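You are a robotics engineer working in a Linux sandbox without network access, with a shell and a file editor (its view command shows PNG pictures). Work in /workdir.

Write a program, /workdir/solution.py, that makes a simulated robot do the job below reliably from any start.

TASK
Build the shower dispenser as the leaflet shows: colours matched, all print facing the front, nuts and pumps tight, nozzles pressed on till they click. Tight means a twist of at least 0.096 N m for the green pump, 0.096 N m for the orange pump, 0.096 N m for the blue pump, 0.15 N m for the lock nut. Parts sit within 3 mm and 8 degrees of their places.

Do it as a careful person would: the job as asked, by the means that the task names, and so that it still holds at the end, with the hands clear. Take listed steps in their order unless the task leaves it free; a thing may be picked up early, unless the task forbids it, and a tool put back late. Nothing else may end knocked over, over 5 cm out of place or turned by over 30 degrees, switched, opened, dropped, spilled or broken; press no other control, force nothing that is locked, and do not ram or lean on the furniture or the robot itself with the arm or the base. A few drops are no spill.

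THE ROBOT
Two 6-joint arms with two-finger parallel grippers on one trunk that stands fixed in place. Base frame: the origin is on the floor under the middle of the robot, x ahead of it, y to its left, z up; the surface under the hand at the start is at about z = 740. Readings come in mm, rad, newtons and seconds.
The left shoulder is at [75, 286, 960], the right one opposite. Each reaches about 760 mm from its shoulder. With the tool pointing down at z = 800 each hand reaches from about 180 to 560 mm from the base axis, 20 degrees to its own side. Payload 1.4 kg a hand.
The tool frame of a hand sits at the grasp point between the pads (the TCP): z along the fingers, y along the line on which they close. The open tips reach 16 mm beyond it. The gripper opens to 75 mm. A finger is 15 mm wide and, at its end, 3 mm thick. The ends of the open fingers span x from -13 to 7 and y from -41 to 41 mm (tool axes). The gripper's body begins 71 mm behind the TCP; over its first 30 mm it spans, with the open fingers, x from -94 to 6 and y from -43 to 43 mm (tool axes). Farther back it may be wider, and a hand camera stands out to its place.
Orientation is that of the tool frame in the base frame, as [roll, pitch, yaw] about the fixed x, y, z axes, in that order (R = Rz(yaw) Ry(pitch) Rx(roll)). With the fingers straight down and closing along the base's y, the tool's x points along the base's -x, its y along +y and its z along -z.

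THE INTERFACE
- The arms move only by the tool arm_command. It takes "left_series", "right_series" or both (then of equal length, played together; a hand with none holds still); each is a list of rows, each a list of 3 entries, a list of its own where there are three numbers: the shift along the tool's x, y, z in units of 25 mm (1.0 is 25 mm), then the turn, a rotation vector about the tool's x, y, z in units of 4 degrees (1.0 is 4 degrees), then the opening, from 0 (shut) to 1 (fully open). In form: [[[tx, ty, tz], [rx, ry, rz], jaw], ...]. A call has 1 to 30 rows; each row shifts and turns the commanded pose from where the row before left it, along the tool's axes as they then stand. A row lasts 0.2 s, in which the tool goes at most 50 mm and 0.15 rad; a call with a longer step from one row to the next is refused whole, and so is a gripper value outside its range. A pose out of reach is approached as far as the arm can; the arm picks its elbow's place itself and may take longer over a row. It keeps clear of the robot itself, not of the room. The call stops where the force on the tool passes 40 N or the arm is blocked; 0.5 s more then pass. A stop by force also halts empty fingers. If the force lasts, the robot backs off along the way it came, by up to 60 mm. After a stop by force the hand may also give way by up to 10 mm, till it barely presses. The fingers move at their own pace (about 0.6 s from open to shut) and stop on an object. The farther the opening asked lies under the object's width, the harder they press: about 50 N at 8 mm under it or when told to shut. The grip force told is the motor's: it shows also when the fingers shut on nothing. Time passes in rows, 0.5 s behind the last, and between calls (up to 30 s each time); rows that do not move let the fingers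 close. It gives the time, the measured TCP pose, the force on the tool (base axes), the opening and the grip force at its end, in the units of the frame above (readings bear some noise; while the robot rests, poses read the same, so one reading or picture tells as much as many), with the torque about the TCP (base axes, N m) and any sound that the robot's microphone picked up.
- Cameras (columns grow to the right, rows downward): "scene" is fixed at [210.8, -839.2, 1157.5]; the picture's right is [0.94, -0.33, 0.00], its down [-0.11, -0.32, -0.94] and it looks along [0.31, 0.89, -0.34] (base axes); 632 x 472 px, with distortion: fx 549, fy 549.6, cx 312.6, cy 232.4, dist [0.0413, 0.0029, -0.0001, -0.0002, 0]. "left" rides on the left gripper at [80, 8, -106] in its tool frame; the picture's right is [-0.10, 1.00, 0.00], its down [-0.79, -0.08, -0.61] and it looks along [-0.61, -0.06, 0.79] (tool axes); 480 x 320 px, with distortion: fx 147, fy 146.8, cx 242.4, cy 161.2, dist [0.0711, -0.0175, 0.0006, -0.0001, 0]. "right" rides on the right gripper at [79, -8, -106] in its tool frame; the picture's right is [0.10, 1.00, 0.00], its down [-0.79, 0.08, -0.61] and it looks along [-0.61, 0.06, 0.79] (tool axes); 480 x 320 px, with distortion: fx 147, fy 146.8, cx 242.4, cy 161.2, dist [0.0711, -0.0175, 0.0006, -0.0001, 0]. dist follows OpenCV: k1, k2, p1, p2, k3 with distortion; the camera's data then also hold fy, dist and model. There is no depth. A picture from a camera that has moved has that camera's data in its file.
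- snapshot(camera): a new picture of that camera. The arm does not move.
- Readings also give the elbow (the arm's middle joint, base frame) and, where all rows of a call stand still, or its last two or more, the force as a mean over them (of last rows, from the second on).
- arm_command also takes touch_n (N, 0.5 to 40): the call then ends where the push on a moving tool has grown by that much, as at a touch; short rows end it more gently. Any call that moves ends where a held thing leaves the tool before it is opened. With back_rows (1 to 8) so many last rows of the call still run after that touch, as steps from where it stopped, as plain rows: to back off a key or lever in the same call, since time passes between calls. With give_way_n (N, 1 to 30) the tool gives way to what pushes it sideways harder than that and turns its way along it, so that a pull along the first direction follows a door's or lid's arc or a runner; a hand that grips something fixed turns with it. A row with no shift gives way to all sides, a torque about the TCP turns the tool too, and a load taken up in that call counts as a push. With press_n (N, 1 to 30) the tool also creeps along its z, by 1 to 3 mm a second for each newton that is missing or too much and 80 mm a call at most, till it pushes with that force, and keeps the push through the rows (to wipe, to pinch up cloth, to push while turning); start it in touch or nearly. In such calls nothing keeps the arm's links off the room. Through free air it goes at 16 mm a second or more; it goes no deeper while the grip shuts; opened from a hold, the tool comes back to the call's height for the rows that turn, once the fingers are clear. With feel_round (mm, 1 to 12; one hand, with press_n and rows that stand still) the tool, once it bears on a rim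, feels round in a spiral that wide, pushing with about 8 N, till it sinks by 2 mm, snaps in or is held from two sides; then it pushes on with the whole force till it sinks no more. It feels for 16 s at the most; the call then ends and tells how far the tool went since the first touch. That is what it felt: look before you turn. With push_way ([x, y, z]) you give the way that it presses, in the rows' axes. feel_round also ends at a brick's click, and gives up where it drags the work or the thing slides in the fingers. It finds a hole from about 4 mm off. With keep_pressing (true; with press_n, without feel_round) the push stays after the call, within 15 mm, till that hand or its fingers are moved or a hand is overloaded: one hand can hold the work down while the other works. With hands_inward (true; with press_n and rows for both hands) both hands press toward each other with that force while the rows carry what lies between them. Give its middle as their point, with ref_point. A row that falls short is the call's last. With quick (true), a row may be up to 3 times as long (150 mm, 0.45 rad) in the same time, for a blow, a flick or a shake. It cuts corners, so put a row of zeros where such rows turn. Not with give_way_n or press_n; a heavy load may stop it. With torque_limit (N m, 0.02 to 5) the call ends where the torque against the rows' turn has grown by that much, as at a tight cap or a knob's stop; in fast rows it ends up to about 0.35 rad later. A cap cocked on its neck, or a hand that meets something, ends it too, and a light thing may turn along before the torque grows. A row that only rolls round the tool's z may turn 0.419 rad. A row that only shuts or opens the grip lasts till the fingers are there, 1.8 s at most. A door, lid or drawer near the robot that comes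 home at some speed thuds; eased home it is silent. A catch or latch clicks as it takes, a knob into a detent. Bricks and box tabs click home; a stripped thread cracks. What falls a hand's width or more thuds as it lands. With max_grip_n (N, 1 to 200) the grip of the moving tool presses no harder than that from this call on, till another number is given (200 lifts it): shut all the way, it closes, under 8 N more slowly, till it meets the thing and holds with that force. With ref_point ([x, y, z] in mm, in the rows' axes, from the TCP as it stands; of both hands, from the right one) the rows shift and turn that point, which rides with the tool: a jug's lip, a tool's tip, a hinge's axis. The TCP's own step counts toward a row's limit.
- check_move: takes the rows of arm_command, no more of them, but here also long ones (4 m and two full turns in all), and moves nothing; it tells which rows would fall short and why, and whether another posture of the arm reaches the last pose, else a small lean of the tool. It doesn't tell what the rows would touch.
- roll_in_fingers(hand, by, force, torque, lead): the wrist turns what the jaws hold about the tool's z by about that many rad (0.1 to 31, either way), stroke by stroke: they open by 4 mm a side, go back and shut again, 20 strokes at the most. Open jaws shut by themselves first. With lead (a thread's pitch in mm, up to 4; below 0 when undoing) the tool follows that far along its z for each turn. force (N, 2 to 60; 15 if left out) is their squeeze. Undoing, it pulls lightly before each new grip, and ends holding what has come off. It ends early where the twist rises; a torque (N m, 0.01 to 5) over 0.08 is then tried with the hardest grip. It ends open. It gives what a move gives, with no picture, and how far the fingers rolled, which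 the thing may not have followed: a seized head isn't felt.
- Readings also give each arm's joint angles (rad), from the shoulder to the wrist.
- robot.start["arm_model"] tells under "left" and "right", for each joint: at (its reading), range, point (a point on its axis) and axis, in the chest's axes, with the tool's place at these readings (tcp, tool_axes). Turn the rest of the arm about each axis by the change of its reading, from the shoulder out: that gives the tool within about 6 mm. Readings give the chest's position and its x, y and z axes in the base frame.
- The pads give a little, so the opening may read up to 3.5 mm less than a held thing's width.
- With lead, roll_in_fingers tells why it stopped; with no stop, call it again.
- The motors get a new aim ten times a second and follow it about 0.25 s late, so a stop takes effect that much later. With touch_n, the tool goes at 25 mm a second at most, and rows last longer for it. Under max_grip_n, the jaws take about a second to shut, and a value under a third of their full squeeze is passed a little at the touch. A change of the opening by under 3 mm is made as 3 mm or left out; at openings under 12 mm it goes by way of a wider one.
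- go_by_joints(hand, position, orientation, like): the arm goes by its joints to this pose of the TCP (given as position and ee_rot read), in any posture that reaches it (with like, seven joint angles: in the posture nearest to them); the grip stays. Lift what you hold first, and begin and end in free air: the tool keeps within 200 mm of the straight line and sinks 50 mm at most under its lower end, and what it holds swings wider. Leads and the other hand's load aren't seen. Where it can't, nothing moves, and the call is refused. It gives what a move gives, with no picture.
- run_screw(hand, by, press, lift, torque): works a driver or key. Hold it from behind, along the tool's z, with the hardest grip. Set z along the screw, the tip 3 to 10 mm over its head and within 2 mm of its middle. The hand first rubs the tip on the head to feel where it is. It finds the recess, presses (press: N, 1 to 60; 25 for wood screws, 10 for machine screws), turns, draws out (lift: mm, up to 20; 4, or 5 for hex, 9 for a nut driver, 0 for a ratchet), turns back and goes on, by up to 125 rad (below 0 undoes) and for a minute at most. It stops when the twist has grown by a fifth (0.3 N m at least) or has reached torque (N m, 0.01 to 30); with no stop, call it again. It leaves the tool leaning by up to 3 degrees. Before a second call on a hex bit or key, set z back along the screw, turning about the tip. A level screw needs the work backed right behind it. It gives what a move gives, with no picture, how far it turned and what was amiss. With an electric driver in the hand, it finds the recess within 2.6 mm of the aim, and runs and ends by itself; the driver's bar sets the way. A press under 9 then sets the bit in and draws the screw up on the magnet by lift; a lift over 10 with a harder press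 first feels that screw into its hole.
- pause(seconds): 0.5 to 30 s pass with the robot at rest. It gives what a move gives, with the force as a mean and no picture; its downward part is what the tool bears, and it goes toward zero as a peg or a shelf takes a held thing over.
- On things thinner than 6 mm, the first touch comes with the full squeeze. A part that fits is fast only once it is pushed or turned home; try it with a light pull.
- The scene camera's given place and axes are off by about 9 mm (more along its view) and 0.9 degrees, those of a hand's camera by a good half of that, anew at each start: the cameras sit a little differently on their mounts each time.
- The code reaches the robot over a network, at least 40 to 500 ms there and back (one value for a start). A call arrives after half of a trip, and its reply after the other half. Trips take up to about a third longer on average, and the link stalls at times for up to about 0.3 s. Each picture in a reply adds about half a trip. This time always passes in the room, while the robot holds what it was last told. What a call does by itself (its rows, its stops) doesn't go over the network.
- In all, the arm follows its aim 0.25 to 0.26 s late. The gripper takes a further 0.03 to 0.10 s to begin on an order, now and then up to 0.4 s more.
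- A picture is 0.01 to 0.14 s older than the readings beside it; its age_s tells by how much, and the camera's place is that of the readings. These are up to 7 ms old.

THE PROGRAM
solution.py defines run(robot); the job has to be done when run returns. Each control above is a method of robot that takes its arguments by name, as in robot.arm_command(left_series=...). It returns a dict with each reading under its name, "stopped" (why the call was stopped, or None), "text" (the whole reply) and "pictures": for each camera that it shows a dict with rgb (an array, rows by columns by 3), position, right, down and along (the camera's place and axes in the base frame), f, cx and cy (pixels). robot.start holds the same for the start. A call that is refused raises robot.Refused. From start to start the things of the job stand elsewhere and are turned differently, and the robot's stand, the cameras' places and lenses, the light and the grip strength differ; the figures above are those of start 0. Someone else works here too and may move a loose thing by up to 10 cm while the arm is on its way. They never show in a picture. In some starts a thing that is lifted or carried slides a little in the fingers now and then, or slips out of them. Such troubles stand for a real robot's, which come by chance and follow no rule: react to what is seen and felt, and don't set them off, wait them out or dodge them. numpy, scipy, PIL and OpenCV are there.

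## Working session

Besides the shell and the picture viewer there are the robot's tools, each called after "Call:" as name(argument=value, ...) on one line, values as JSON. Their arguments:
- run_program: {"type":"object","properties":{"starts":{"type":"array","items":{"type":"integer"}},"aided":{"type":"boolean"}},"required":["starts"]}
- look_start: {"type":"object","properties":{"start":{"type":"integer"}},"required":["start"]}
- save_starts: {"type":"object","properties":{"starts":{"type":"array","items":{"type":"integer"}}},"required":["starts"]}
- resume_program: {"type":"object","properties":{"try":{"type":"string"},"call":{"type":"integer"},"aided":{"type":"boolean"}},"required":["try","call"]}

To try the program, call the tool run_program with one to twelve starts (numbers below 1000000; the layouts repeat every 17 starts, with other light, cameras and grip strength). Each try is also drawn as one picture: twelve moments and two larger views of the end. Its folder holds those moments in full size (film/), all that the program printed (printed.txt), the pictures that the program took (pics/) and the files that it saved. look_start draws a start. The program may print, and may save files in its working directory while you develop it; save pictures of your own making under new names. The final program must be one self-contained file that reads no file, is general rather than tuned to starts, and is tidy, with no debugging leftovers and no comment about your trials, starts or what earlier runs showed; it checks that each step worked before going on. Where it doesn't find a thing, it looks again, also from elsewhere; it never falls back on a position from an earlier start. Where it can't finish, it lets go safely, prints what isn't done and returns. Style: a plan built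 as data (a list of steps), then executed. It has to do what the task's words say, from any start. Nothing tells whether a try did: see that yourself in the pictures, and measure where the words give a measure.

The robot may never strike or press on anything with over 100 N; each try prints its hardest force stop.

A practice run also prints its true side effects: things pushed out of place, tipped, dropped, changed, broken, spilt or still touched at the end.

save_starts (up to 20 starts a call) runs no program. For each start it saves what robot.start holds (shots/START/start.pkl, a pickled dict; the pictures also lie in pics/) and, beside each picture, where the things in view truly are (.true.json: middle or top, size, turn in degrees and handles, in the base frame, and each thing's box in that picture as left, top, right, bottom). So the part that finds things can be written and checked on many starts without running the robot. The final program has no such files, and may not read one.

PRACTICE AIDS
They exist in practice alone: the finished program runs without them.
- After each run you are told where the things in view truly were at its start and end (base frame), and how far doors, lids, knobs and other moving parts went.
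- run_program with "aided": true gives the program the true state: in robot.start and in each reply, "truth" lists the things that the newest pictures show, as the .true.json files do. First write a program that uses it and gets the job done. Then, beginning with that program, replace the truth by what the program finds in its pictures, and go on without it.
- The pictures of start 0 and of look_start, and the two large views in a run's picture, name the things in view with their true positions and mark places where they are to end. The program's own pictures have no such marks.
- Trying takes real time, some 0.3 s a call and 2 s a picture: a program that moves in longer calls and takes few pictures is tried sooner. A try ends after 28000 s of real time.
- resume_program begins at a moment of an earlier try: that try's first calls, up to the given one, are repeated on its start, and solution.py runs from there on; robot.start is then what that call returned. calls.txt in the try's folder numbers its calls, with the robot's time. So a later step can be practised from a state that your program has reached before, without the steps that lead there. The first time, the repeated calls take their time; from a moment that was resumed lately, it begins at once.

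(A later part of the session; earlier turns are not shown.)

```bash
cd /workdir; cat src/a_base.py src/b_shape.py src/c_kin.py src/d_things.py
```

```text
import contextlib
import functools
import itertools
from collections import defaultdict, namedtuple

import cv2
import numpy as np
from scipy.spatial import ConvexHull
from scipy.spatial.transform import Rotation

cv2.setNumThreads(1)

TABLE = 740.0
DEG = np.pi / 180
X, Y, Z = np.eye(3)
COLOURS = ("green", "orange", "blue")
PAINTS = ("table", "steel", "white", "black", "wood") + COLOURS
SHADES = np.array([(1.13, 1, 0.72), (1.02, 1, 0.92), (1.02, 1, 0.92), (1, 1, 1), (1.45, 1, 0.52),
                   (0.5, 1, 0.5), (2.1, 1, 0.28), (0.55, 1, 1.6)])      # red, green and blue of each paint


class Trouble(Exception):
    """A step did not go as planned."""


class Stopped(Trouble):
    """The robot ended a move early."""


class NoGrasp(Trouble):
    """No chain of grasps takes a thing to where it is wanted."""


# ---------------------------------------------------------------- poses
# Poses are 4 x 4 matrices in mm; most helpers also take whole arrays of them.

def norm(vector):
    return np.linalg.norm(vector, axis=-1)


def unit(vector):
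    return vector / (norm(vector)[..., None] + 1e-12)


def wrap(angle):
    return (angle + np.pi) % (2 * np.pi) - np.pi


def turn(vector):
    """The rotation matrix of a rotation vector."""
    vector = np.asarray(vector, float)
    return Rotation.from_rotvec(vector.reshape(-1, 3)).as_matrix().reshape(vector.shape[:-1] + (3, 3))


def turn_of(matrix):
    """The rotation vector of a rotation matrix or a pose."""
    flat = np.array(matrix[..., :3, :3]).reshape(-1, 3, 3)
    return Rotation.from_matrix(flat).as_rotvec().reshape(matrix.shape[:-2] + (3,))


def about(axis, angle):
    return turn(np.asarray(angle, float)[..., None] * axis)


def frame(position=(0, 0, 0), rotation=np.eye(3)):
    pose = np.zeros(np.broadcast_shapes(np.shape(position)[:-1], rotation.shape[:-2]) + (4, 4))
    pose[..., :3, :3], pose[..., :3, 3], pose[..., 3, 3] = rotation, position, 1
    return pose


def spun(axis, degrees):
    return frame(rotation=about(axis, np.asarray(degrees) * DEG))


def inverse(pose):
    back = pose[..., :3, :3].swapaxes(-1, -2)
    return frame(-(back @ pose[..., :3, 3:])[..., 0], back)


def apply(pose, points):
    points = np.asarray(points, float)
    if points.ndim == 1:
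        return pose[..., :3, :3] @ points + pose[..., :3, 3]
    return points @ pose[..., :3, :3].swapaxes(-1, -2) + pose[..., None, :3, 3]


def nudged(pose, step):
    """The pose shifted by step[:3] and turned about its own origin by step[3:], in outer axes."""
    return frame(pose[..., :3, 3] + step[..., :3], turn(step[..., 3:]) @ pose[..., :3, :3])


def shifted(pose, shift):
    return frame(pose[..., :3, 3] + shift, pose[..., :3, :3])


def step_between(start, end):
    rotation = end[..., :3, :3] @ start[..., :3, :3].swapaxes(-1, -2)
    return np.concatenate([end[..., :3, 3] - start[..., :3, 3], turn_of(rotation)], -1)


def between(start, end, shares):
    return nudged(start, np.asarray(shares)[..., None] * step_between(start, end))


def yaw_of(pose):
    return np.arctan2(pose[..., 1, 0], pose[..., 0, 0])


def tilt_of(pose):
    return np.arccos(np.clip(pose[..., 2, 2], -1, 1))


def lever(offset):
    """Turns a small step about one point into the same step about a point at this offset."""
    matrix = np.eye(6)
    matrix[:3, 3:] = np.cross(np.eye(3), offset).T
    return matrix


def grid(*axes):
    return np.stack(np.meshgrid(*axes, indexing="ij"), -1).reshape(-1, len(axes))


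# ---------------------------------------------------------------- shapes

class Solid:
    """The convex hull of some points, in one paint; only drawn ones have edges to look for."""

    def __init__(self, points, paint, drawn=True):
        hull = ConvexHull(points)
        self.paint, self.drawn = paint, drawn
        self.corners = hull.points[hull.vertices]
        self.planes = np.unique(hull.equations.round(5), axis=0)
        self.centre = (hull.min_bound + hull.max_bound) / 2
        self.radius = norm(self.corners - self.centre).max()
        self.triangles = hull.points[hull.simplices]
        normals = hull.equations[:, :3]
        self.edges = np.array([
            [*hull.points[np.delete(hull.simplices[face], k)], normals[face], normals[other]]
            for face, others in enumerate(hull.neighbors) for k, other in enumerate(others)
            if face < other and normals[face] @ normals[other] < 0.9999])

    def skin(self, spacing):
        """Points all over the surface, about this far apart."""
        points = [self.corners]
        for a, b, c in self.triangles:
            count = int(max(norm(b - a), norm(c - a)) / spacing * 1.5) + 2
            shares = grid(*[np.linspace(0, 1, count)] * 2)
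            points.append(a + shares[shares.sum(1) < 1.001] @ [b - a, c - a])
        points = np.vstack(points)
        return points[np.unique((points / spacing).round(), axis=0, return_index=True)[1]]


def outline(width, depth, rounding, count=16):
    """Corners of a rectangle with rounded corners."""
    angles = (np.arange(count) + 0.5) * 2 * np.pi / count
    round_ = np.c_[np.cos(angles), np.sin(angles)]
    return np.sign(round_) * [width / 2 - rounding, depth / 2 - rounding] + 1.01 * rounding * round_


def block(paint, x, y, z, width, depth, rounding=0.0, bevel=(0, 0), drawn=True):
    """An upright prism from z[0] to z[1]; bevel rounds its foot and its top."""
    points = []
    for height, sign, size in zip(z, (1, -1), bevel):
        for inset, rise in ((size, 0), (0.3 * size, 0.3 * size), (0, size)):
            edge = outline(width - 2 * inset, depth - 2 * inset, max(rounding - inset, 0))
            points += [[x + a, y + b, height + sign * rise] for a, b in edge]
    return Solid(np.unique(points, axis=0), paint, drawn)


def rod(paint, x, y, z, diameter, bevel=(0, 0), drawn=True):
    return block(paint, x, y, z, diameter, diameter, diameter / 2, bevel, drawn)


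def drum(paint, z, diameter):
    """A coarse rod, for marks."""
    return Solid([[x, y, height] for x, y in outline(diameter, diameter, diameter / 2, 8) for height in z], paint)


def loop(points, z):
    """A closed line on an upward face, in the form of a solid's edges."""
    points = np.c_[points, np.full(len(points), z)]
    return np.array([[a, b, Z, Z] for a, b in zip(points, np.roll(points, 1, 0))])


def rim(x, y, z, diameter):
    return loop(outline(diameter, diameter, diameter / 2) + [x, y], z)


def subdivide(start, end, counts):
    """So many points evenly along each line, with the number of the line that each lies on."""
    line = np.repeat(np.arange(len(start)), counts)
    shares = (np.arange(len(line)) - (np.cumsum(counts) - counts)[line] + 0.5) / counts[line]
    return start[line] + (end - start)[line] * shares[:, None], line


class Shape:
    """Convex solids, with the rims of holes in them and ridges, which show as bright lines."""
    EDGE, RIM, RIDGE = range(3)

    def __init__(self, solids, rims=(), ridges=()):
        self.solids = solids
        self.corners = np.vstack([solid.corners for solid in solids])
        self.middle = (self.corners.min(0) + self.corners.max(0)) / 2
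        self.radius = norm(self.corners - self.middle).max()
        self.centres = np.array([solid.centre for solid in solids])
        self.radii = np.array([solid.radius for solid in solids])
        self.paints = np.array([PAINTS.index(solid.paint) for solid in solids])
        groups = [solid.edges for solid in solids if solid.drawn], rims, ridges
        self.edges = np.vstack([np.zeros((0, 4, 3)), *itertools.chain(*groups)])
        self.styles = np.repeat(np.arange(3), [sum(map(len, group)) for group in groups])

    def cast(self, origin, rays):
        """Distance along each unit ray to this shape, and the paint that it meets."""
        depth, paint = np.full(len(rays), np.inf), np.zeros(len(rays), int)
        to_centre = self.centres - origin
        reach = np.sqrt(np.maximum((to_centre ** 2).sum(1) - self.radii ** 2, 0))
        near = rays @ to_centre.T >= np.where(reach > 0, reach, -np.inf)
        for k in np.flatnonzero(near.any(0)):
            rows, planes = np.flatnonzero(near[:, k]), self.solids[k].planes
            slope = rays[rows] @ planes[:, :3].T
            slope[slope == 0] = 1e-12
            cross = -(planes[:, :3] @ origin + planes[:, 3]) / slope
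            enter = np.where(slope < 0, cross, -np.inf).max(1)
            leave = np.where(slope > 0, cross, np.inf).min(1)
            hit = (enter < leave) & (enter > 0) & (enter < depth[rows])
            depth[rows[hit]], paint[rows[hit]] = enter[hit], self.paints[k]
        return depth, paint

    def lines(self, eye):
        """Ends and style of the lines that may show from the eye: contours, creases, rims and ridges."""
        start, end, first, second = self.edges.transpose(1, 0, 2)
        faces = [((eye - start) * normal).sum(1) > 0 for normal in (first, second)]
        sharp = ((first * second).sum(1) < 0.5) | (self.styles != self.EDGE)
        keep = (faces[0] != faces[1]) | (sharp & faces[0])
        return start[keep], end[keep], self.styles[keep]


class Mark:
    """A box or a drum of one paint, with pairs of probes across its edges."""
    LEVELS = np.array([0.12, 0.35, 0.8])

    def __init__(self, solid, share=1.0, holes=()):
        self.paint, self.centre, self.share = solid.paint, solid.centre, share
        size = np.sort(np.ptp(solid.corners, axis=0))
        start, end, *faces = solid.edges.transpose(1, 0, 2)
        counts = np.ceil(norm(end - start) / max(size[2] / 8, size[1] / 2)).astype(int)
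        self.points, line = subdivide(start, end, counts)
        self.faces, self.lengths = np.array(faces)[:, line], (norm(end - start) / counts)[line]
        outward = unit(self.faces.sum(0)) * min(size[1] / 2, 25)
        for (x, y, z, diameter), way in itertools.product(holes, (X, Y, -X, -Y)):
            self.points = np.vstack([self.points, [x, y, z] + way * diameter / 2])
            self.faces = np.concatenate([self.faces, [[Z], [-Z]]], 1)
            self.lengths, outward = np.r_[self.lengths, diameter * 0.8], np.vstack([outward, -way * 9])
        self.probes = self.points + np.multiply.outer(np.outer([-1, 1], self.LEVELS), outward)


# ---------------------------------------------------------------- kinematics
# Joint angles here are yaw, three pitches, the wrist's bend and its roll, alike for both arms.

SHOULDER, UPPER_ARM, FOREARM, WRIST = 20.0, 264.0, np.array([245.0, 0, 60.0]), 74.0
TCP = np.array([44.0, 0, 166.3])
DOWN = np.diag([-1.0, 1, -1])
LOWEST = np.array([-2.4, -1.53, -1.15, -3.1, -1.53, -2.05])
HIGHEST = np.array([2.4, 2.05, 1.48, -0.04, 1.53, 2.05])
HOME = np.array([0.0, -0.12, 0.22, -0.35, 0, 0])
STIFFNESS = np.array([80.0, 80, 80, 10, 10, 10])     # N m for each rad
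FRICTION = np.array([3, 9.5, 8, 5.5, 4.5, 5.5]) / 1000   # rad by which a joint trails its aim


def aimed(position, heading, pitch=0.0, roll=0.0):
    """A tool pose that leans towards a heading; the camera lies behind it, unless rolled. In degrees."""
    return frame(position) @ spun(Z, heading) @ spun(Y, -np.asarray(pitch)) @ spun(Z, roll) @ frame(rotation=DOWN)


def chain(root, q):
    """The tool's pose, and a point on each joint's axis with that axis."""
    yaw = about(Z, q[..., 0])
    upper, fore, wrist = (yaw @ about(Y, q[..., 1:k].sum(-1)) for k in (2, 3, 4))
    bend = wrist @ about(X, q[..., 4])
    tool = bend @ about(Z, q[..., 5]) @ DOWN
    links = [root + 0 * yaw[..., 0], yaw[..., 0] * SHOULDER, upper[..., 2] * UPPER_ARM,
             fore @ FOREARM, wrist[..., 2] * -WRIST, 0 * yaw[..., 0]]
    points = np.cumsum(np.stack(links, -2), -2)
    axes = np.stack([yaw[..., 2], *[yaw[..., 1]] * 3, wrist[..., 0], bend[..., 2]], -2)
    return frame(points[..., 5, :] + tool @ TCP, tool), points, axes


def joints_for(root, pose):
    """Joint angles that give the tool this pose; out of reach, the elbow's is beyond its range."""
    x, y, z = np.moveaxis(apply(pose, -TCP) - root, -1, 0)
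    yaw = np.arctan2(y, x)
    hand = about(Z, -yaw) @ pose[..., :3, :3] @ DOWN
    pitch = np.arctan2(hand[..., 0, 2], hand[..., 2, 2])
    bend = -np.arcsin(np.clip(hand[..., 1, 2], -1, 1))
    roll = np.arctan2(hand[..., 1, 0], hand[..., 1, 1])
    out, up = np.hypot(x, y) - SHOULDER + WRIST * np.sin(pitch), z + WRIST * np.cos(pitch)
    span = np.hypot(out, up)
    corner = (UPPER_ARM ** 2 + span ** 2 - FOREARM @ FOREARM) / (2 * UPPER_ARM * span)
    upper = np.arctan2(out, up) - np.arccos(np.clip(corner, -1, 1))
    fore = np.arctan2(out - UPPER_ARM * np.sin(upper), up - UPPER_ARM * np.cos(upper))
    fore = (fore - np.arctan2(FOREARM[0], FOREARM[2]) + 2) % (2 * np.pi) - 2
    return np.stack([yaw, upper, fore - upper, pitch - fore, bend, roll], -1)


def leeway(q):
    """How far each set of joint angles stays inside the joints' ranges."""
    return np.minimum(q - LOWEST, HIGHEST - q).min(-1)


def weight_torques(root, q):
    """Roughly what the arm's own weight puts on each joint, in N m."""
    tool, points, axes = chain(root, q)
    middles = (points[..., 1:4, :] + points[..., 2:5, :]) / 2
    centres = [*np.moveaxis(middles, -2, 0), apply(tool, [-36, 0, -120])]
    torques = np.zeros(q.shape)
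    for centre, newtons, joints in zip(centres, (13, 10, 4.5, 11), (2, 3, 4, 6)):
        moments = (np.cross(centre[..., None, :] - points, -Z * newtons / 1000) * axes).sum(-1)
        torques[..., :joints] += moments[..., :joints]
    return torques


def load_torques(root, q, wrench, point=None):
    """The joint torques with which the tool exerts a force (N) at a point, and a torque (N m)."""
    tool, points, axes = chain(root, q)
    point = tool[..., :3, 3] if point is None else point
    arms = (point[..., None, :] - points) / 1000
    return ((np.cross(arms, wrench[..., None, :3]) + wrench[..., None, 3:]) * axes).sum(-1)


# ---------------------------------------------------------------- the things
# Each has its origin in the middle of its foot, and its front towards its own -y.

POCKETS = dict(zip(COLOURS, (-62.0, 0.0, 62.0)))
POSTS = (-106.0, 106.0)
ROW, SLOT_ROW = 8.0, -33.0
FLOOR, SLOT_TOP, POCKET_TOP, POST_TOP, STUD_TOP = 5.6, 15.0, 25.4, 113.6, 131.2

PAD = np.array([-1.0, 0, 9])    # the middle of the fingers' ends, in the tool's frame
ALL_ROUND = np.arange(0, 360, 15)
Grasp = namedtuple("Grasp", "pose width cost")

# A thing's shape may fit in several turns, its twins. The sign tells which is the true one: probes on a face
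# and beside them, the face's normal, a test of their colours, and from how far that can be told.
Sign = namedtuple("Sign", "twins inner outer normal test reach")
SURE = 0.8      # the lead in votes that settles it; one near, square look gives one vote


class Kind(Shape):
    """A shape with its marks (patches of one paint that give it away), its ways of resting and its grasps."""

    def __init__(self, solids, marks, rests, grasps=(), weight=0.0, round_=False, sign=None, least=0.45, faces_us=False,
                 slack=0.0, parks=None, **lines):
        super().__init__(solids, **lines)
        self.marks, self.rests, self.grasps = marks, rests, grasps
        self.slack = slack      # degrees by which it may lean when it is set down
        self.weight, self.round, self.sign, self.least, self.faces_us = weight, round_, sign, least, faces_us
        self.parks = parks or [pose for pose in rests if apply(pose, self.corners)[:, 2].min() < TABLE + 1]


def rest(height, axis=Z, degrees=0):
    return frame((0, 0, TABLE + height)) @ spun(axis, degrees)


def pinches(tips, width, headings, pitches, best=10, cost=0.0):
    """Grasps that lean about the closing line, with the fingers' lowest corners at the point given."""
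    heading, pitch = grid(headings, pitches).T
    rise = 7 * np.cos(pitch * DEG) + np.maximum(8 * np.sin(pitch * DEG), -3 * np.sin(pitch * DEG))
    poses = aimed(tips + np.outer(rise, Z), heading, pitch) @ frame(-PAD)
    return [Grasp(pose, width, cost + abs(lean - best) / 60) for pose, lean in zip(poses, pitch)]


def pinches_lying(rest_, points, height, width, pitches=(-33, -22, -5, 15, 35, 49)):
    """Grasps of a thing that lies on its side: across its axis, at these points of it, this high over the table."""
    heading = np.arctan2(rest_[1, 2], rest_[0, 2]) / DEG
    return [grasp._replace(pose=inverse(rest_) @ grasp.pose) for x, y, _ in apply(rest_, points)
            for grasp in pinches((x, y, TABLE + height), width, (heading, heading + 180), pitches, cost=1.5)]


def on_axis(*heights):
    return np.outer(heights, Z)


def on_front(y, across, up):
    return np.insert(grid(across, up), 1, y, axis=1)


def is_printed(colour, share, inner, outer):
    """From -1 to 1: whether the inner probes have lost this share of the colour that the outer ones have."""
    plain, inner, outer = (np.log(rgb) - np.log(rgb).mean() for rgb in (SHADES[PAINTS.index(colour)], inner + 2, outer + 2))
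    inner, outer = np.array([inner, outer]) @ plain / (plain @ plain)
    return np.clip(2.5 * (outer - inner) / max(outer, 0.4) / share - 1.25, -1, 1)


def is_closed(inner, outer):
    """From -1 to 1: whether the inner colour is as bright as the outer one."""
    return np.clip((0.3 - abs(np.log((inner.mean() + 4) / (outer.mean() + 4)))) / 0.2, -1, 1)


def stand_kind():
    solids, ridges = [block("steel", 0, 0, (0, FLOOR), 240, 88)], []
    for x in POCKETS.values():
        solids.append(block("black", x, SLOT_ROW, (FLOOR, SLOT_TOP), 57, 11))
        ridges.append(loop(np.array([[1, 1], [-1, 1], [-1, -1], [1, -1]]) * 25.25 + [x, ROW], POCKET_TOP))
        for side in (-25.25, 25.25):
            solids += [block("steel", x + side, ROW, (FLOOR, POCKET_TOP), 2.5, 53, drawn=False),
                       block("steel", x, ROW + side, (FLOOR, POCKET_TOP), 53, 2.5, drawn=False)]
    for x in POSTS:
        solids += [rod("steel", x, ROW, (FLOOR, POST_TOP), 13.8), rod("steel", x, ROW, (POST_TOP - 1, STUD_TOP), 7.8, (0, 1))]
    marks = [Mark(block("grey", 0, 0, (0, 8), 240, 88)), Mark(block("black", 0, SLOT_ROW, (5, 14), 181, 11), 0.3)]
    grasps = [grasp for x in (-31, 31) for grasp in pinches((x, ROW, 10), 14, (90, -90), range(-20, 60, 10))]
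    return Kind(solids, marks, [rest(0)], grasps, weight=9.0, ridges=ridges)


def flask_kind(colour):
    solids = [block(colour, 0, 0, (0, 102.8), 46, 46, 5, (3, 4)), rod(colour, 0, 0, (102, 130), 22.9)]
    marks = [Mark(block(colour, 0, 0, (1, 102), 44, 44)), Mark(drum(colour, (104, 130), 23), 0.3)]
    grasps = pinches((0, 0, 108), 22.9, ALL_ROUND, (-42, -25, 0, 15, 25, 35, 50, 60, 70, 80), best=20)
    across = np.linspace(-13, 13, 5)
    sign = Sign(spun(Z, (0, 90, 180, 270)), on_front(-23, across, np.linspace(40, 84, 8)),
                on_front(-23, across, (18, 26, 96)), -Y, functools.partial(is_printed, colour, 0.9), 700)
    return Kind(solids, marks, [rest(0), rest(23, X, 90)], grasps, weight=0.6, sign=sign, rims=[rim(0, 0, 130, 17)])


def plate_kind(colour):
    twins = np.array([np.eye(4), spun(Z, 180), *[frame(28 * Z) @ spun(axis, 180) for axis in (X, Y)]])
    flat = rest(1.9, X, -90)
    grasps = pinches((0, 0, 16), 49.2, (90,), (-35, -20, 0, 10, 20, 30, 45, 50, 55), best=45)
    grasps += pinches((0, 0, 16), 3.8, (0,), (-20, 0, 20, 40), cost=0.5)
    grasps += pinches_lying(flat, on_axis(23), 1.0, 49.2)
    grasps = [grasp._replace(pose=twin @ grasp.pose) for twin in twins for grasp in grasps]
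    across = np.linspace(-19, 19, 20)
    sign = Sign(twins, on_front(-1.9, across, (17, 18.7, 20.3, 22)), on_front(-1.9, across[::2], (8, 12)), -Y,
                functools.partial(is_printed, colour, 0.5), 280)
    return Kind([block(colour, 0, 0, (0, 28), 49.2, 3.8)], [Mark(block(colour, 0, 0, (5, 28), 49.2, 3.8))],
                [rest(4), rest(0), flat, flat @ twins[1]], grasps, sign=sign)


def bar_kind():
    holes = [(x, 0, 6, 26) for x in POCKETS.values()]
    rims = [rim(*hole) for hole in holes] + [rim(x, 0, 6, 9) for x in POSTS]
    marks = [Mark(block("grey", 0, 0, (0, 6), 240, 40), holes=holes)]
    grasps = [grasp for x, z, cost in ((0, -2.5, 0), (0, 1.5, 2), (-31, 1.5, 3), (31, 1.5, 3), (-85, 1.5, 5), (85, 1.5, 5))
              for grasp in pinches((x, 0, z), 40, (0, 180), range(-10, 60, 10), cost=cost)]
    return Kind([block("black", 0, 0, (0, 6), 240, 40)], marks, [rest(10), rest(0)], grasps, weight=0.5, rims=rims)


def nut_kind():
    twins, lying = np.array([np.eye(4), frame(16 * Z) @ spun(Y, 180)]), rest(10.7, X, 90)
    grasps = pinches((0, 0, 4), 21.4, ALL_ROUND, (-15, 0, 10, 20, 30, 40, 50))
    grasps += [grasp._replace(pose=twins[1] @ grasp.pose) for grasp in pinches((0, 0, 4), 21.4, ALL_ROUND[::2], (-33, 10, 49))]
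    grasps += [grasp._replace(pose=spun(Z, yaw) @ grasp.pose) for yaw in ALL_ROUND[::3]
               for grasp in pinches_lying(lying, on_axis(2, 14), 5.0, 21.4)]
    ring = np.c_[outline(2, 2, 1, 8), np.zeros(8)]
    sign = Sign(twins, 1.8 * ring + 16 * Z, 7 * ring + 16 * Z, Z, is_closed, 300)
    return Kind([rod("steel", 0, 0, (0, 16), 21.4, (0, 2))], [Mark(drum("grey", (0, 15), 21))], [rest(0), lying], grasps,
                round_=True, sign=sign, least=0.3, slack=12.0)


def pump_kind(colour):
    solids = [rod(colour, 0, 0, (97.3, 114.3), 31.8, (0, 1.5)), rod(colour, 0, 0, (113, 122.4), 15),
              rod("white", 0, 0, (121, 134), 7.2), rod("white", 0, 0, (80, 98), 12), rod("white", 0, 0, (0, 81), 5.2)]
    grasps = pinches((0, 0, 101), 31.8, ALL_ROUND, (-42, -30, 0, 10, 20, 30, 40, 52, 62, 72, 82))
    turned = rest(134, Y, 180)
    grasps += [grasp._replace(pose=inverse(turned) @ grasp.pose)
               for grasp in pinches((0, 0, TABLE + 23), 31.8, ALL_ROUND[::2], (30, 50, 58), cost=1.5)]
    marks = [Mark(drum(colour, (97, 115), 32)), Mark(drum("white", (5, 96), 8), 0.8)]
    rests = [rest(10), rest(15.9, X, 90), rest(2.6, X, 82.2), rest(76, X, 123), turned]
    return Kind(solids, marks, rests, grasps, round_=True, slack=12.0, parks=rests[1:2])


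def nozzle_kind(colour):
    solids = [rod(colour, 0, 0, (0, 17.8), 21.2, (0, 1.5)), block(colour, 0, -21, (11, 17), 6.7, 26)]
    marks = [Mark(drum(colour, (0, 18), 21.5)), Mark(block(colour, 0, -24, (11, 17), 6.7, 20), 0.7)]
    headings = [middle + side for middle in (90, -90) for side in range(-30, 31, 15)]
    grasps = pinches((0, 0, 4), 21.2, headings, (-15, 0, 10, 20, 30, 40, 50))
    turned = rest(17.8, Y, 180)
    across = pinches((0, 0, TABLE + 3), 21.2, (90, -90), (-15, 10, 35), cost=1.5)
    along = pinches((0, -11.9, TABLE + 1), 44.6, (-12, 12, 168, 192), (-33, 49), cost=1.5)
    grasps += [grasp._replace(pose=inverse(turned) @ grasp.pose) for grasp in across + along]
    sides = [rest(10.6, Y, 90 * side) @ spun(Z, 12 * side) for side in (1, -1)]
    grasps += [grasp for side in sides for grasp in pinches_lying(side, on_axis(9, 14) - 11.9 * Y, 2.0, 44.6)]
    return Kind(solids, marks, [rest(0), turned, *sides], grasps, slack=12.0)


def rack_kind():
    solids = [block("wood", 0, 0, (0, 4), 180, 62, drawn=False), block("wood", 0, 0, (98.6, 107.4), 180, 39),
              *[block("wood", x, 0, (4, 99), 7.5, 39) for x in (-86, 86)]]
    return Kind(solids, [Mark(block("wood", 0, 0, (0, 107), 180, 42))], [rest(0)])


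def holder_kind():
    solids = [block("wood", 0, 0, (0, 4), 240, 24, drawn=False), block("wood", 0, 0, (0, 14), 210, 12, drawn=False)]
    return Kind(solids, [Mark(block("wood", 0, 0, (0, 6), 240, 24))], [rest(0)])


def cradle_kind():
    """The two wooden supports that the bar lies on."""
    supports = [block("wood", x, 0, (0, 13), 14, 62, drawn=False) for x in (-82, 82)]
    return Kind([*supports, block("wood", 0, 0, (0, 4), 164, 14, drawn=False)], [], [rest(0)])


def leaflet_kind():
    """The slanted board on its foot; its origin is the middle of its lower edge."""
    def prism(paint, *profile):
        return Solid([[x, y, z] for x in (-213, 213) for y, z in profile], paint, drawn=False)

    board = (0, 0), (170, 250), (173, 248), (3, -2)
    return Kind([prism("white", *board, (170, 0))], [Mark(prism("grey", *board))], [rest(0)], faces_us=True)


def hand_solids(side, opening):
    """Fingers, body, and last the camera with its stalk, in the tool's frame."""
    def finger(sign, *sections):
        return Solid([[x, sign * (opening / 2 + y), z] for z, front, back, inner, outer in sections
                      for x in (front, back) for y in (inner, outer)], "black")

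    sections = [(16, 7, -4, 0, 3), (-24, 7, -48, 1, 13), (-50, 7, -93, 3, 20), (-71, 7, -94, 3, 20)]
    fingers = [finger(sign, *part) for sign in (-1, 1) for part in (sections[:2], sections[1:])]
    stalk = Solid([[x, 8 * side + y, z + rise] for x, z in ((-20, -108), (80, -118))
                   for y in (-5, 5) for rise in (-5, 5)], "black")
    return [*fingers, block("black", -44, 0, (-88, -71), 100, 86), rod("black", -44, 0, (-195, -88), 62),
            stalk, block("black", 86, 8 * side, (-128, -106), 20, 26)]


class Thing:
    """A thing of the job, placed in the room, in a hand or on another thing."""

    def __init__(self, name, kind, slot):
        self.name, self.kind, self.slot = name, kind, slot
        self.parent, self.local, self.known = None, frame((400, 0, TABLE)) @ spun(Z, -90), False
        self.votes = np.zeros(len(kind.sign.twins) if kind.sign else 1)     # for each twin being the true one
        self.tried = []     # tool poses at which a hand has reached for it

    @property
    def pose(self):
        return self.local if self.parent is None else self.parent.pose @ self.local

    @property
    def base(self):
        """The thing that it stands on in the end, or itself."""
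        return self.parent.base if isinstance(self.parent, Thing) else self

    @property
    def middle(self):
        return apply(self.pose, self.kind.middle)

    @property
    def sure(self):
        """Whether it is known which way round the thing is."""
        return (self.votes[0] - self.votes[1:] > SURE).all()

    def turn_to(self, twin):
        """Takes this twin for the true one."""
        twins = self.kind.sign.twins
        order = np.abs((twins[twin] @ twins)[:, None] - twins).sum((2, 3)).argmin(1)
        self.local, self.votes = self.local @ twins[twin], self.votes[order]

    def turn_like(self, pose):
        """Takes the twin that lies most like this pose; a round thing on its side gets its own y upward."""
        if self.kind.sign:
            self.turn_to(norm(step_between(pose, self.pose @ self.kind.sign.twins)[:, 3:]).argmin())
        if self.kind.round and abs(self.pose[2, 2]) < 0.95:
            self.local = self.local @ frame(rotation=about(Z, np.arctan2(-self.pose[2, 0], self.pose[2, 1])))


def make_things(first_slot):
    kinds = {"stand": stand_kind(), "bar": bar_kind(), "first nut": nut_kind(), "second nut": nut_kind(),
             "rack": rack_kind(), "holder": holder_kind(), "cradle": cradle_kind(), "leaflet": leaflet_kind()}
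    for colour in COLOURS:
        kinds |= {f"{colour} flask": flask_kind(colour), f"{colour} nameplate": plate_kind(colour),
                  f"{colour} pump": pump_kind(colour), f"{colour} nozzle": nozzle_kind(colour)}
    return {name: Thing(name, kind, first_slot + 6 * k + np.arange(6)) for k, (name, kind) in enumerate(kinds.items())}
```

```bash
cd /workdir; cat src/e_arm.py src/i_rig.py src/j_carry.py
```

```text
# ---------------------------------------------------------------- an arm and how it truly lies

SAG = np.array([0, 0.0008, 0.0008, 0.008, 0.003, 0])
ARM_SPREAD = np.array([[0.008, 0.01, 0.01, 0.04, 0.022, 0.042],    # joint offsets
                       [0, 0.0006, 0.0006, 0.003, 0.002, 0],       # sag for each N m
                       [0.0012, 0.0015, 0.002, 0.003, 0.002, 0.002],   # what changes with the posture
                       [2.5, 3, 3, 0.004, 0.007, 0.002],           # the place of its root
                       [4, 4.5, 4.5, 0.006, 0.006, 0.004]])        # the camera on its mount
WOBBLE = 2


def camera_pose(data):
    axes = Rotation.from_matrix(np.c_[data["right"], data["down"], data["along"]]).as_matrix()
    return frame(data["position"], axes)


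class Arm:
    """One arm: its readings, and the errors that lie between them and the truth."""

    def __init__(self, name, start, first_slot):
        self.name, self.side = name, 1 if name == "left" else -1
        model, chest = start["arm_model"][name], np.array(start["chest position"])
        self.root = chest + [*model["point"][0][:2], model["point"][1][2]]
        self.read(start)
        self.mount = inverse(chain(self.root, self.q)[0]) @ camera_pose(start["pictures"][name])
        self.errors = np.zeros(ARM_SPREAD.shape)
        self.errors[0, 3], self.errors[3, 4] = 0.03, -0.012
        tool, points, axes = chain(self.root, joints_for(self.root, aimed((340, 160 * self.side, 850), 0)))
        self.swing = np.cross(axes, tool[:3, 3] - points)
        self.slot = first_slot + np.arange(ARM_SPREAD.size)
        self.aim, self.jaw, self.droop = self.q, 1.0, 0.0
        self.resting = HOME + np.eye(6)[0] * 0.8 * self.side
        self.last_look, self.tint = self.q, table_tint(np.asarray(start["pictures"][name]["rgb"]))

    def read(self, reply):
        turned = Rotation.from_euler("xyz", reply[f"{self.name}_ee_rot"]).as_matrix()
        self.q = joints_for(self.root, frame(reply[f"{self.name}_position"], turned))
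        self.opening = reply[f"{self.name}_opening"]
        self.wrench = np.r_[reply[f"{self.name}_wrist_force"], reply[f"{self.name}_wrist_torque"]]

    def footing(self, errors):
        """The joints' offsets turn the hand but hardly shift it in the middle of its range."""
        return nudged(frame(self.root - errors[..., 0, :] @ self.swing), errors[..., 3, :]) @ frame(-self.root)

    def bend(self, q, errors):
        return errors[..., 0, :] + (SAG + errors[..., 1, :]) * weight_torques(self.root, q) + errors[..., WOBBLE, :]

    def tool_at(self, q, errors=None):
        errors = self.errors if errors is None else errors
        return self.footing(errors) @ chain(self.root, q + self.bend(q, errors))[0]

    def camera_at(self, q, errors=None):
        errors = self.errors if errors is None else errors
        return self.tool_at(q, errors) @ nudged(self.mount, errors[..., 4, :])

    def joints_for(self, pose):
        """The readings at which the tool truly has this pose."""
        bent = joints_for(self.root, inverse(self.footing(self.errors)) @ pose)
        return bent - self.bend(bent - self.errors[0], self.errors)

    @property
    def pose(self):
        return self.tool_at(self.q)

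    def effects(self, place, q):
        """How each error shifts and turns the tool or the camera, about the room's origin."""
        trials = self.errors + 1e-5 * np.eye(self.errors.size).reshape(-1, *self.errors.shape)
        pose = place(q)
        return lever(-pose[:3, 3]) @ step_between(pose, place(q, trials)).T / 1e-5


# ---------------------------------------------------------------- moving and looking

EMPTY = 5.5     # shut fingers that read less hold a thin thing or none


def push(force=(0, 0, 0), torque=(0, 0, 0)):
    return np.r_[force, torque].astype(float)


class Rig:
    """The robot's controls, with the soft joints' lag made up for."""

    def __init__(self, robot):
        self.robot, self.map = robot, Map(robot.start)
        self.arms, self.things = self.map.arms, self.map.things
        self.busy, self.astray, self.clicked, self.picture, self.fits = self.arms[0], True, False, None, {}

    def call(self, control, **arguments):
        try:
            reply = getattr(self.robot, control)(**arguments)
        except self.robot.Refused as refusal:
            raise Trouble(f"{control} was refused: {refusal}") from None
        self.clicked |= any(sound in reply["text"] for sound in ("click", "snap"))
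        stopped, before = reply["stopped"], [arm.opening for arm in self.arms]
        for arm in self.arms:
            arm.read(reply)
        for arm, opening in zip(self.arms, before):
            load = self.held(arm)
            if load and arm.opening < EMPTY and (opening >= EMPTY or (arm is self.busy and "left the tool" in str(stopped))):
                self.map.lose(load)
                raise Trouble(f"the {load.name} slipped out of the fingers")
        if stopped:
            raise Stopped(f"the arm was stopped: {stopped}")

    def held(self, arm):
        return next((thing for thing in self.map.known() if thing.parent is arm), None)

    def look(self, arm, *wanted):
        """Takes a picture and corrects the map by it; says whether all wanted things were where expected."""
        self.picture = Picture(self.robot.snapshot(camera=arm.name)["pictures"][arm.name], arm)
        arm.q = self.picture.q
        if (load := self.held(arm)) in wanted:
            self.fits = self.map.take_in_held(self.picture, load, *wanted)
            if not self.fits[load] and arm.opening < EMPTY:
                self.map.lose(load)
                raise Trouble(f"the {load.name} is not seen in the fingers")
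        else:
            self.fits = self.map.take_in(self.picture, *wanted)
        return all(self.fits[thing] for thing in wanted)

    def send(self, arm, aims, jaws=None, **options):
        """Sends one row for each of these aims of the joints."""
        poses = chain(arm.root, np.array([arm.aim, *aims]))[0]
        steps = inverse(poses[:-1]) @ poses[1:]
        rows = list(map(list, zip((steps[:, :3, 3] / 25).round(9).tolist(), (turn_of(steps) / 4 / DEG).round(9).tolist(),
                                  jaws or [arm.jaw] * len(steps))))
        for part in np.array_split(np.arange(len(rows)), 1 + (len(rows) - 1) // 30):
            self.astray = True
            self.call("arm_command", **{f"{arm.name}_series": rows[part[0]:part[-1] + 1]}, **options)
            arm.aim, self.astray = aims[part[-1]], False

    def rebase(self):
        """Makes the robot's aims and the ones reckoned here the same again, after a stop."""
        for arm in self.arms if self.astray else ():
            pose, arm.aim = chain(arm.root, arm.q)[0], arm.q
            self.call("go_by_joints", hand=arm.name, position=pose[:3, 3].tolist(),
                      orientation=Rotation.from_matrix(pose[:3, :3]).as_euler("xyz").tolist())
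        self.astray = False

    def lead(self, arm, path, wrench):
        """How far the aims must lie beyond the joints to exert this wrench at the pads and bear the load."""
        load = self.held(arm)
        wrench = wrench + push(Z * load.kind.weight) if load else wrench
        return load_torques(arm.root, path, wrench, apply(chain(arm.root, path)[0], PAD)) / STIFFNESS + arm.droop

    def follow(self, arm, path, lead):
        """Sends a path of joint angles with this lead, and puts in rows where a step would be too long."""
        self.rebase()
        aims = np.vstack([arm.aim, path + lead])
        poses = chain(arm.root, aims)[0]
        steps = step_between(poses[:-1], poses[1:])
        counts = np.maximum(norm(steps[:, :3]) / 47, norm(steps[:, 3:]) / 0.145).astype(int) + 1
        self.send(arm, np.vstack([np.linspace(a, b, n + 1)[1:] for a, b, n in zip(aims, aims[1:], counts)]))

    def drag_along(self, arm, path, wrench=push()):
        """Follows a path with the aims ahead by what the joints' friction takes."""
        rates = np.diff(np.vstack([arm.q, path]), axis=0)
        self.follow(arm, path, self.lead(arm, path, wrench) + FRICTION * np.tanh(rates / 0.0005))

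    @staticmethod
    def pace(poses, speed):
        """Shares of the way along these poses, one for each row, with a soft start and stop."""
        steps = step_between(poses[:-1], poses[1:])
        rows = len(steps) * max(norm(steps[:, :3]).max() / (0.2 * speed), norm(steps[:, 3:]).max() / 0.135)
        count = int(rows + min(rows, 1.2)) + 1
        pace = np.minimum(np.minimum(np.arange(1, count + 1) / 1.7, np.arange(count, 0, -1) / 2.2), 1)
        return np.cumsum(pace) / pace.sum()

    def drive(self, arm, goals, speed=215):
        """Moves the joints straight through these readings; speed is in mm a second."""
        legs = [start + np.outer(self.pace(chain(arm.root, np.linspace(start, end, 9))[0], speed), end - start)
                for start, end in zip([arm.q, *goals], goals)]
        if legs:
            self.drag_along(arm, np.vstack(legs))

    def line(self, arm, pose, shares):
        path = arm.joints_for(between(arm.pose, pose, shares))
        if leeway(path[-1]) < 0:
            raise Trouble(f"the {arm.name} arm cannot reach that far")
        return path

    def glide(self, arm, pose, speed=100, wrench=push()):
        """Moves the tool in a straight line."""
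        self.drag_along(arm, self.line(arm, pose, self.pace(np.array([arm.pose, pose]), speed)), wrench)

    def ease(self, arm, pose, speed=40, wrench=push()):
        """Moves the tool in a straight line with a dying tremble, which frees the joints from their friction."""
        shares = np.r_[self.pace(np.array([arm.pose, pose]), speed), np.ones(4)]
        shares = np.r_[shares, np.ones(max(9 - len(shares), 0))]
        left = np.arange(len(shares))[::-1]
        tremble = np.minimum(0.55 + 0.15 * left, 1.7) * (-1) ** left * (left > 0)
        path = self.line(arm, pose, shares)
        self.follow(arm, path, self.lead(arm, path, np.outer(shares, wrench)) + np.outer(tremble, FRICTION))

    def settle(self, arm, pose, speed=40):
        """Eases to a pose in free air, and learns by how much the joints fall short there."""
        self.ease(arm, pose, speed)
        if abs(arm.pose[2, 3] - pose[2, 3]) < 6:
            arm.droop = np.clip(arm.droop + 0.6 * (arm.joints_for(pose) - arm.q), -2 * FRICTION, 2 * FRICTION)

    def feel(self, arm, poses, newtons):
        """Goes through these poses, one for each row, trembling and bearing down with these forces."""
        path, left = arm.joints_for(poses), np.arange(len(poses))[::-1]
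        tremble = np.outer(1.5 * (-1) ** left * (left > 0), FRICTION)
        self.follow(arm, path, self.lead(arm, path, np.outer(newtons, push(-Z))) + tremble)

    def scrub(self, arm, pose, sideways, down):
        """Holds the aim at a pose and pushes down and all round in a spiral, with these forces."""
        angles = np.arange(14) * 2 * np.pi / 4.6
        swell = sideways * np.interp(np.arange(14), [0, 7, 10, 13], [0.4, 1, 1, 0])
        twist = swell * np.sin(0.63 * angles) * self.held(arm).kind.corners[:, 0].max() / 1000
        wrenches = np.c_[swell * np.cos(angles), swell * np.sin(angles), np.full(14, -down), np.outer(twist, Z)]
        path = np.tile(arm.joints_for(pose), (14, 1))
        self.follow(arm, path, self.lead(arm, path, wrenches))

    def relax(self, arm):
        """Aims the joints where they are, so that the hand pushes no more."""
        self.follow(arm, np.linspace(arm.aim, arm.q, 3)[1:], 0)

    def grip(self, arm, opening, newtons=200):
        self.rebase()
        arm.jaw = float(np.clip(opening / 75, 0, 1))
        self.send(arm, [arm.aim], max_grip_n=newtons)

    def skin(self, arm):
        """Points on the hand and on what it holds."""
        load = self.held(arm)
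        points = hand_skin(arm.side, round(arm.opening if load else max(arm.opening, 75 * arm.jaw)))
        return points if load is None else np.vstack([points, apply(load.local, kind_skin(load.kind))], dtype=np.float32)

    def space(self, *without):
        """What the hands must keep clear of; a lost stand counts at its last place."""
        return Space([thing for thing in self.things.values()
                      if (thing.known or thing.name == "stand") and thing not in without and thing.parent not in self.arms])

    def travel(self, arm, goal):
        """Takes the other arm out of the way, and goes round all things to a posture."""
        self.busy, other, arm.droop = arm, self.arms[arm.side > 0], 0.0
        if np.abs(other.q - other.resting).max() > 0.1:
            self.drive(other, self.space().route(other, other.q, other.resting, self.skin(other)))
        self.drive(arm, self.space().route(arm, arm.q, goal, self.skin(arm)))


# ---------------------------------------------------------------- choosing grasps

TAKING_GAP, LEAVING_GAP, HOVER = 8.0, 4.0, 45.0
REGRASP_COST = 6.0
FALL = 7.0      # mm that a thing may drop when it is set on the table
Carry = namedtuple("Carry", "arm grasp pose goal cost")


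def strain(arm, tools, lift, least=0.07):
    """How awkward these tool poses are for the arm, there and that much higher; infinite out of reach."""
    q = arm.joints_for(np.array([tools, shifted(tools, lift * Z)]))
    margins = np.minimum(q - LOWEST, HIGHEST - q)
    cost = (2 * np.exp(-margins / 0.14).sum(-1) + 0.3 * q[..., 4] ** 2 + 0.1 * q[..., 5] ** 2).max(0)
    cost += (norm((tools[..., :3, 3] - arm.root)[..., :2]) / 600) ** 3
    return np.where(margins.min((0, -1)) > least, cost, np.inf)


def crowding(room):
    """The cost of having no more room than this."""
    return np.select([room >= 10, room >= 6, room >= 3, room >= 1], [0, 0.2, 0.8, 3], np.inf)


def height_of(poses, points):
    """How high the lowest of these points is over the table."""
    return (poses[..., 2, :3] @ points.T).min(-1) + poses[..., 2, 3] - TABLE


def spared(kind, pose, grasps):
    """Grasps that set a thing on the table, leant less and held higher where the hand needs that; and their costs."""
    tools = pose @ grasps
    if height_of(pose, kind.corners) > 1:
        return grasps, 0 * tools[..., 2, 3]
    pitch = np.arctan2(-tools[..., 2, 0], -tools[..., 2, 2]) / DEG
    lean = np.clip(pitch - np.clip(pitch, -30, 46), -kind.slack, kind.slack)
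    tools = tools @ frame(PAD) @ spun(Y, lean) @ frame(-PAD)
    load = height_of(tools @ inverse(grasps), kind.corners)
    rise = np.maximum(-load, 1 - height_of(tools, hand_skin(1, 40, corners=True)))
    cost = np.where(load + rise < FALL, (load + rise + np.abs(lean)) / 8, np.inf)
    return inverse(pose) @ shifted(tools, rise[..., None] * Z), cost


def lift_for(space, kind, pose):
    """How far a thing must rise from a pose to be clear of all others."""
    lifts = np.arange(HOVER, 140, 10)
    return lifts[np.argmax(space.room(shifted(pose, np.outer(lifts, Z)), kind_skin(kind)) >= 10)]


def parking(space, kind, area, rests, allowed=None):
    """Poses on free spots of the table, spread over the area (two corners) and in all turns."""
    spots = grid(np.arange(max(area[0, 0], 270), min(area[1, 0], 540), 15), np.arange(*area[:, 1], 15))
    spots = spots[space.maps[-1][space.cells(spots)] < TABLE]
    spots, chosen = spots[allowed(spots)] if allowed else spots, []
    for spot in spots[np.argsort(np.abs(spots[:, 0] - 370) + 0.25 * np.abs(spots[:, 1]))]:
        if len(chosen) < 14 and all(norm(spot - other) > 75 for other in chosen):
            chosen.append(spot)
    poses = np.array([frame([*spot, 0], about(Z, yaw)) @ frame(-apply(rest_, kind.middle) * [1, 1, 0]) @ rest_
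                      for rest_ in rests for spot in chosen for yaw in np.arange(12) * 30 * DEG]).reshape(-1, 4, 4)
    return poses[space.room(shifted(poses, 2 * Z), kind_skin(kind)) >= 16]


class Carrier:
    """Finds the cheapest chain of carries that takes a thing to one of its goals, by way of the table.

    Its table of costs has a column for each hold, and rows for taking the thing from its place and from each
    parking pose, and for setting it to each parking pose and each goal."""

    def __init__(self, arms, space, thing, goals, parks, goal_cost):
        self.space, self.parks, self.poses = space, len(parks), np.concatenate([[thing.pose], parks, parks, goals])
        self.holds = [(arm, grasp) for arm in arms for grasp in thing.kind.grasps]
        in_hand = thing.parent in arms
        if in_hand:
            self.holds.append((thing.parent, Grasp(inverse(thing.local), thing.parent.opening, 0.0)))
        grasps = np.array([grasp.pose for _, grasp in self.holds])
        is_own = np.arange(len(grasps)) >= len(grasps) - in_hand
        sides, extras = np.array([(arm.side, grasp.cost / 2) for arm, grasp in self.holds]).T
        lifts = [lift_for(space, thing.kind, pose) for pose in self.poses[[0, -1]]]
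        self.costs, self.grasps, ways = np.full((len(self.poses), len(grasps)), np.inf), [], {}
        for row, pose in enumerate(self.poses):
            way = row > self.parks, *pose[2].round(2)
            if way not in ways:
                used, cost = spared(thing.kind, pose, grasps) if way[0] else (grasps, np.where(is_own, np.inf, 0))
                tools = pose @ used
                clear = (height_of(tools, hand_skin(1, 40, corners=True)) > 0) & (apply(tools, [88, 0, -120])[:, 2] > TABLE + 15)
                ways[way] = used, np.where(clear, cost + extras, np.inf)
            used, cost = ways[way]
            self.grasps.append(used)
            for arm in arms:
                columns = np.flatnonzero((sides == arm.side) & np.isfinite(cost))
                tools, is_goal = pose @ used[columns], row > 2 * self.parks
                lift = lifts[1] if is_goal else HOVER if row else lifts[0]
                self.costs[row, columns] = cost[columns] + strain(arm, tools, lift, np.where(is_own[columns], 0.02, 0.07))
                if is_goal:
                    self.costs[row, columns] += goal_cost(arm, tools)
        for tool in thing.tried:
            self.costs[0] += 3 * np.exp(-(norm(step_between(tool, thing.pose @ grasps) * [1, 1, 1, 30, 30, 30]) / 15) ** 2)
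        self.checked, self.grace = np.zeros(self.costs.shape, bool), np.outer(2.5 * is_own, Z)
        if in_hand:
            self.costs[0], self.checked[0] = np.where(is_own, 0, np.inf), True

    def check(self, row, column):
        """Adds the cost of crowding at a pose, for this hold and the others of its kind."""
        arm, width = self.holds[column][0], self.holds[column][1].width
        alike = np.array([holder is arm and grasp.width == width for holder, grasp in self.holds])
        columns = np.flatnonzero(alike & ~self.checked[row] & np.isfinite(self.costs[row]))
        gap = LEAVING_GAP if row > self.parks else TAKING_GAP
        q = arm.joints_for(shifted(self.poses[row] @ self.grasps[row][columns], self.grace[columns]))
        self.costs[row, columns] += crowding(self.space.arm_room(arm, q, hand_skin(arm.side, round(width + 2 * gap))))
        self.checked[row, columns] = True

    def cheapest(self):
        """The cheapest chain by the costs known so far, as rows and columns: take, set, take, ... set."""
        first, taking, setting, ending = np.split(self.costs, [1, 1 + self.parks, 1 + 2 * self.parks])
        totals, origins = [first[0]], []
        for _ in range(3 if self.parks else 0):
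            arrivals = setting + totals[-1]
            departures = taking + arrivals.min(1)[:, None] + REGRASP_COST
            totals.append(departures.min(0))
            origins.append((departures.argmin(0), arrivals.argmin(1)))
        ends = np.array(totals)[:, None] + ending
        if not np.isfinite(ends).any():
            return None
        stage, goal, column = np.unravel_index(ends.argmin(), ends.shape)
        links = [(1 + 2 * self.parks + goal, column)]
        for parks, columns in origins[:stage][::-1]:
            park = parks[column]
            links, column = [(1 + self.parks + park, columns[park]), (1 + park, column), *links], columns[park]
        return [(0, column), *links]

    def first_carry(self):
        """The first carry of the cheapest chain that has room; its goal is None if it ends on the way."""
        while links := self.cheapest():
            unchecked = [link for link in links if not self.checked[link]]
            if not unchecked:
                row, column = links[1]
                goal = row - 1 - 2 * self.parks if len(links) == 2 else None
                return Carry(*self.holds[column], self.poses[row], goal, sum(self.costs[link] for link in links))
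            self.check(*unchecked[0])
        return None
```

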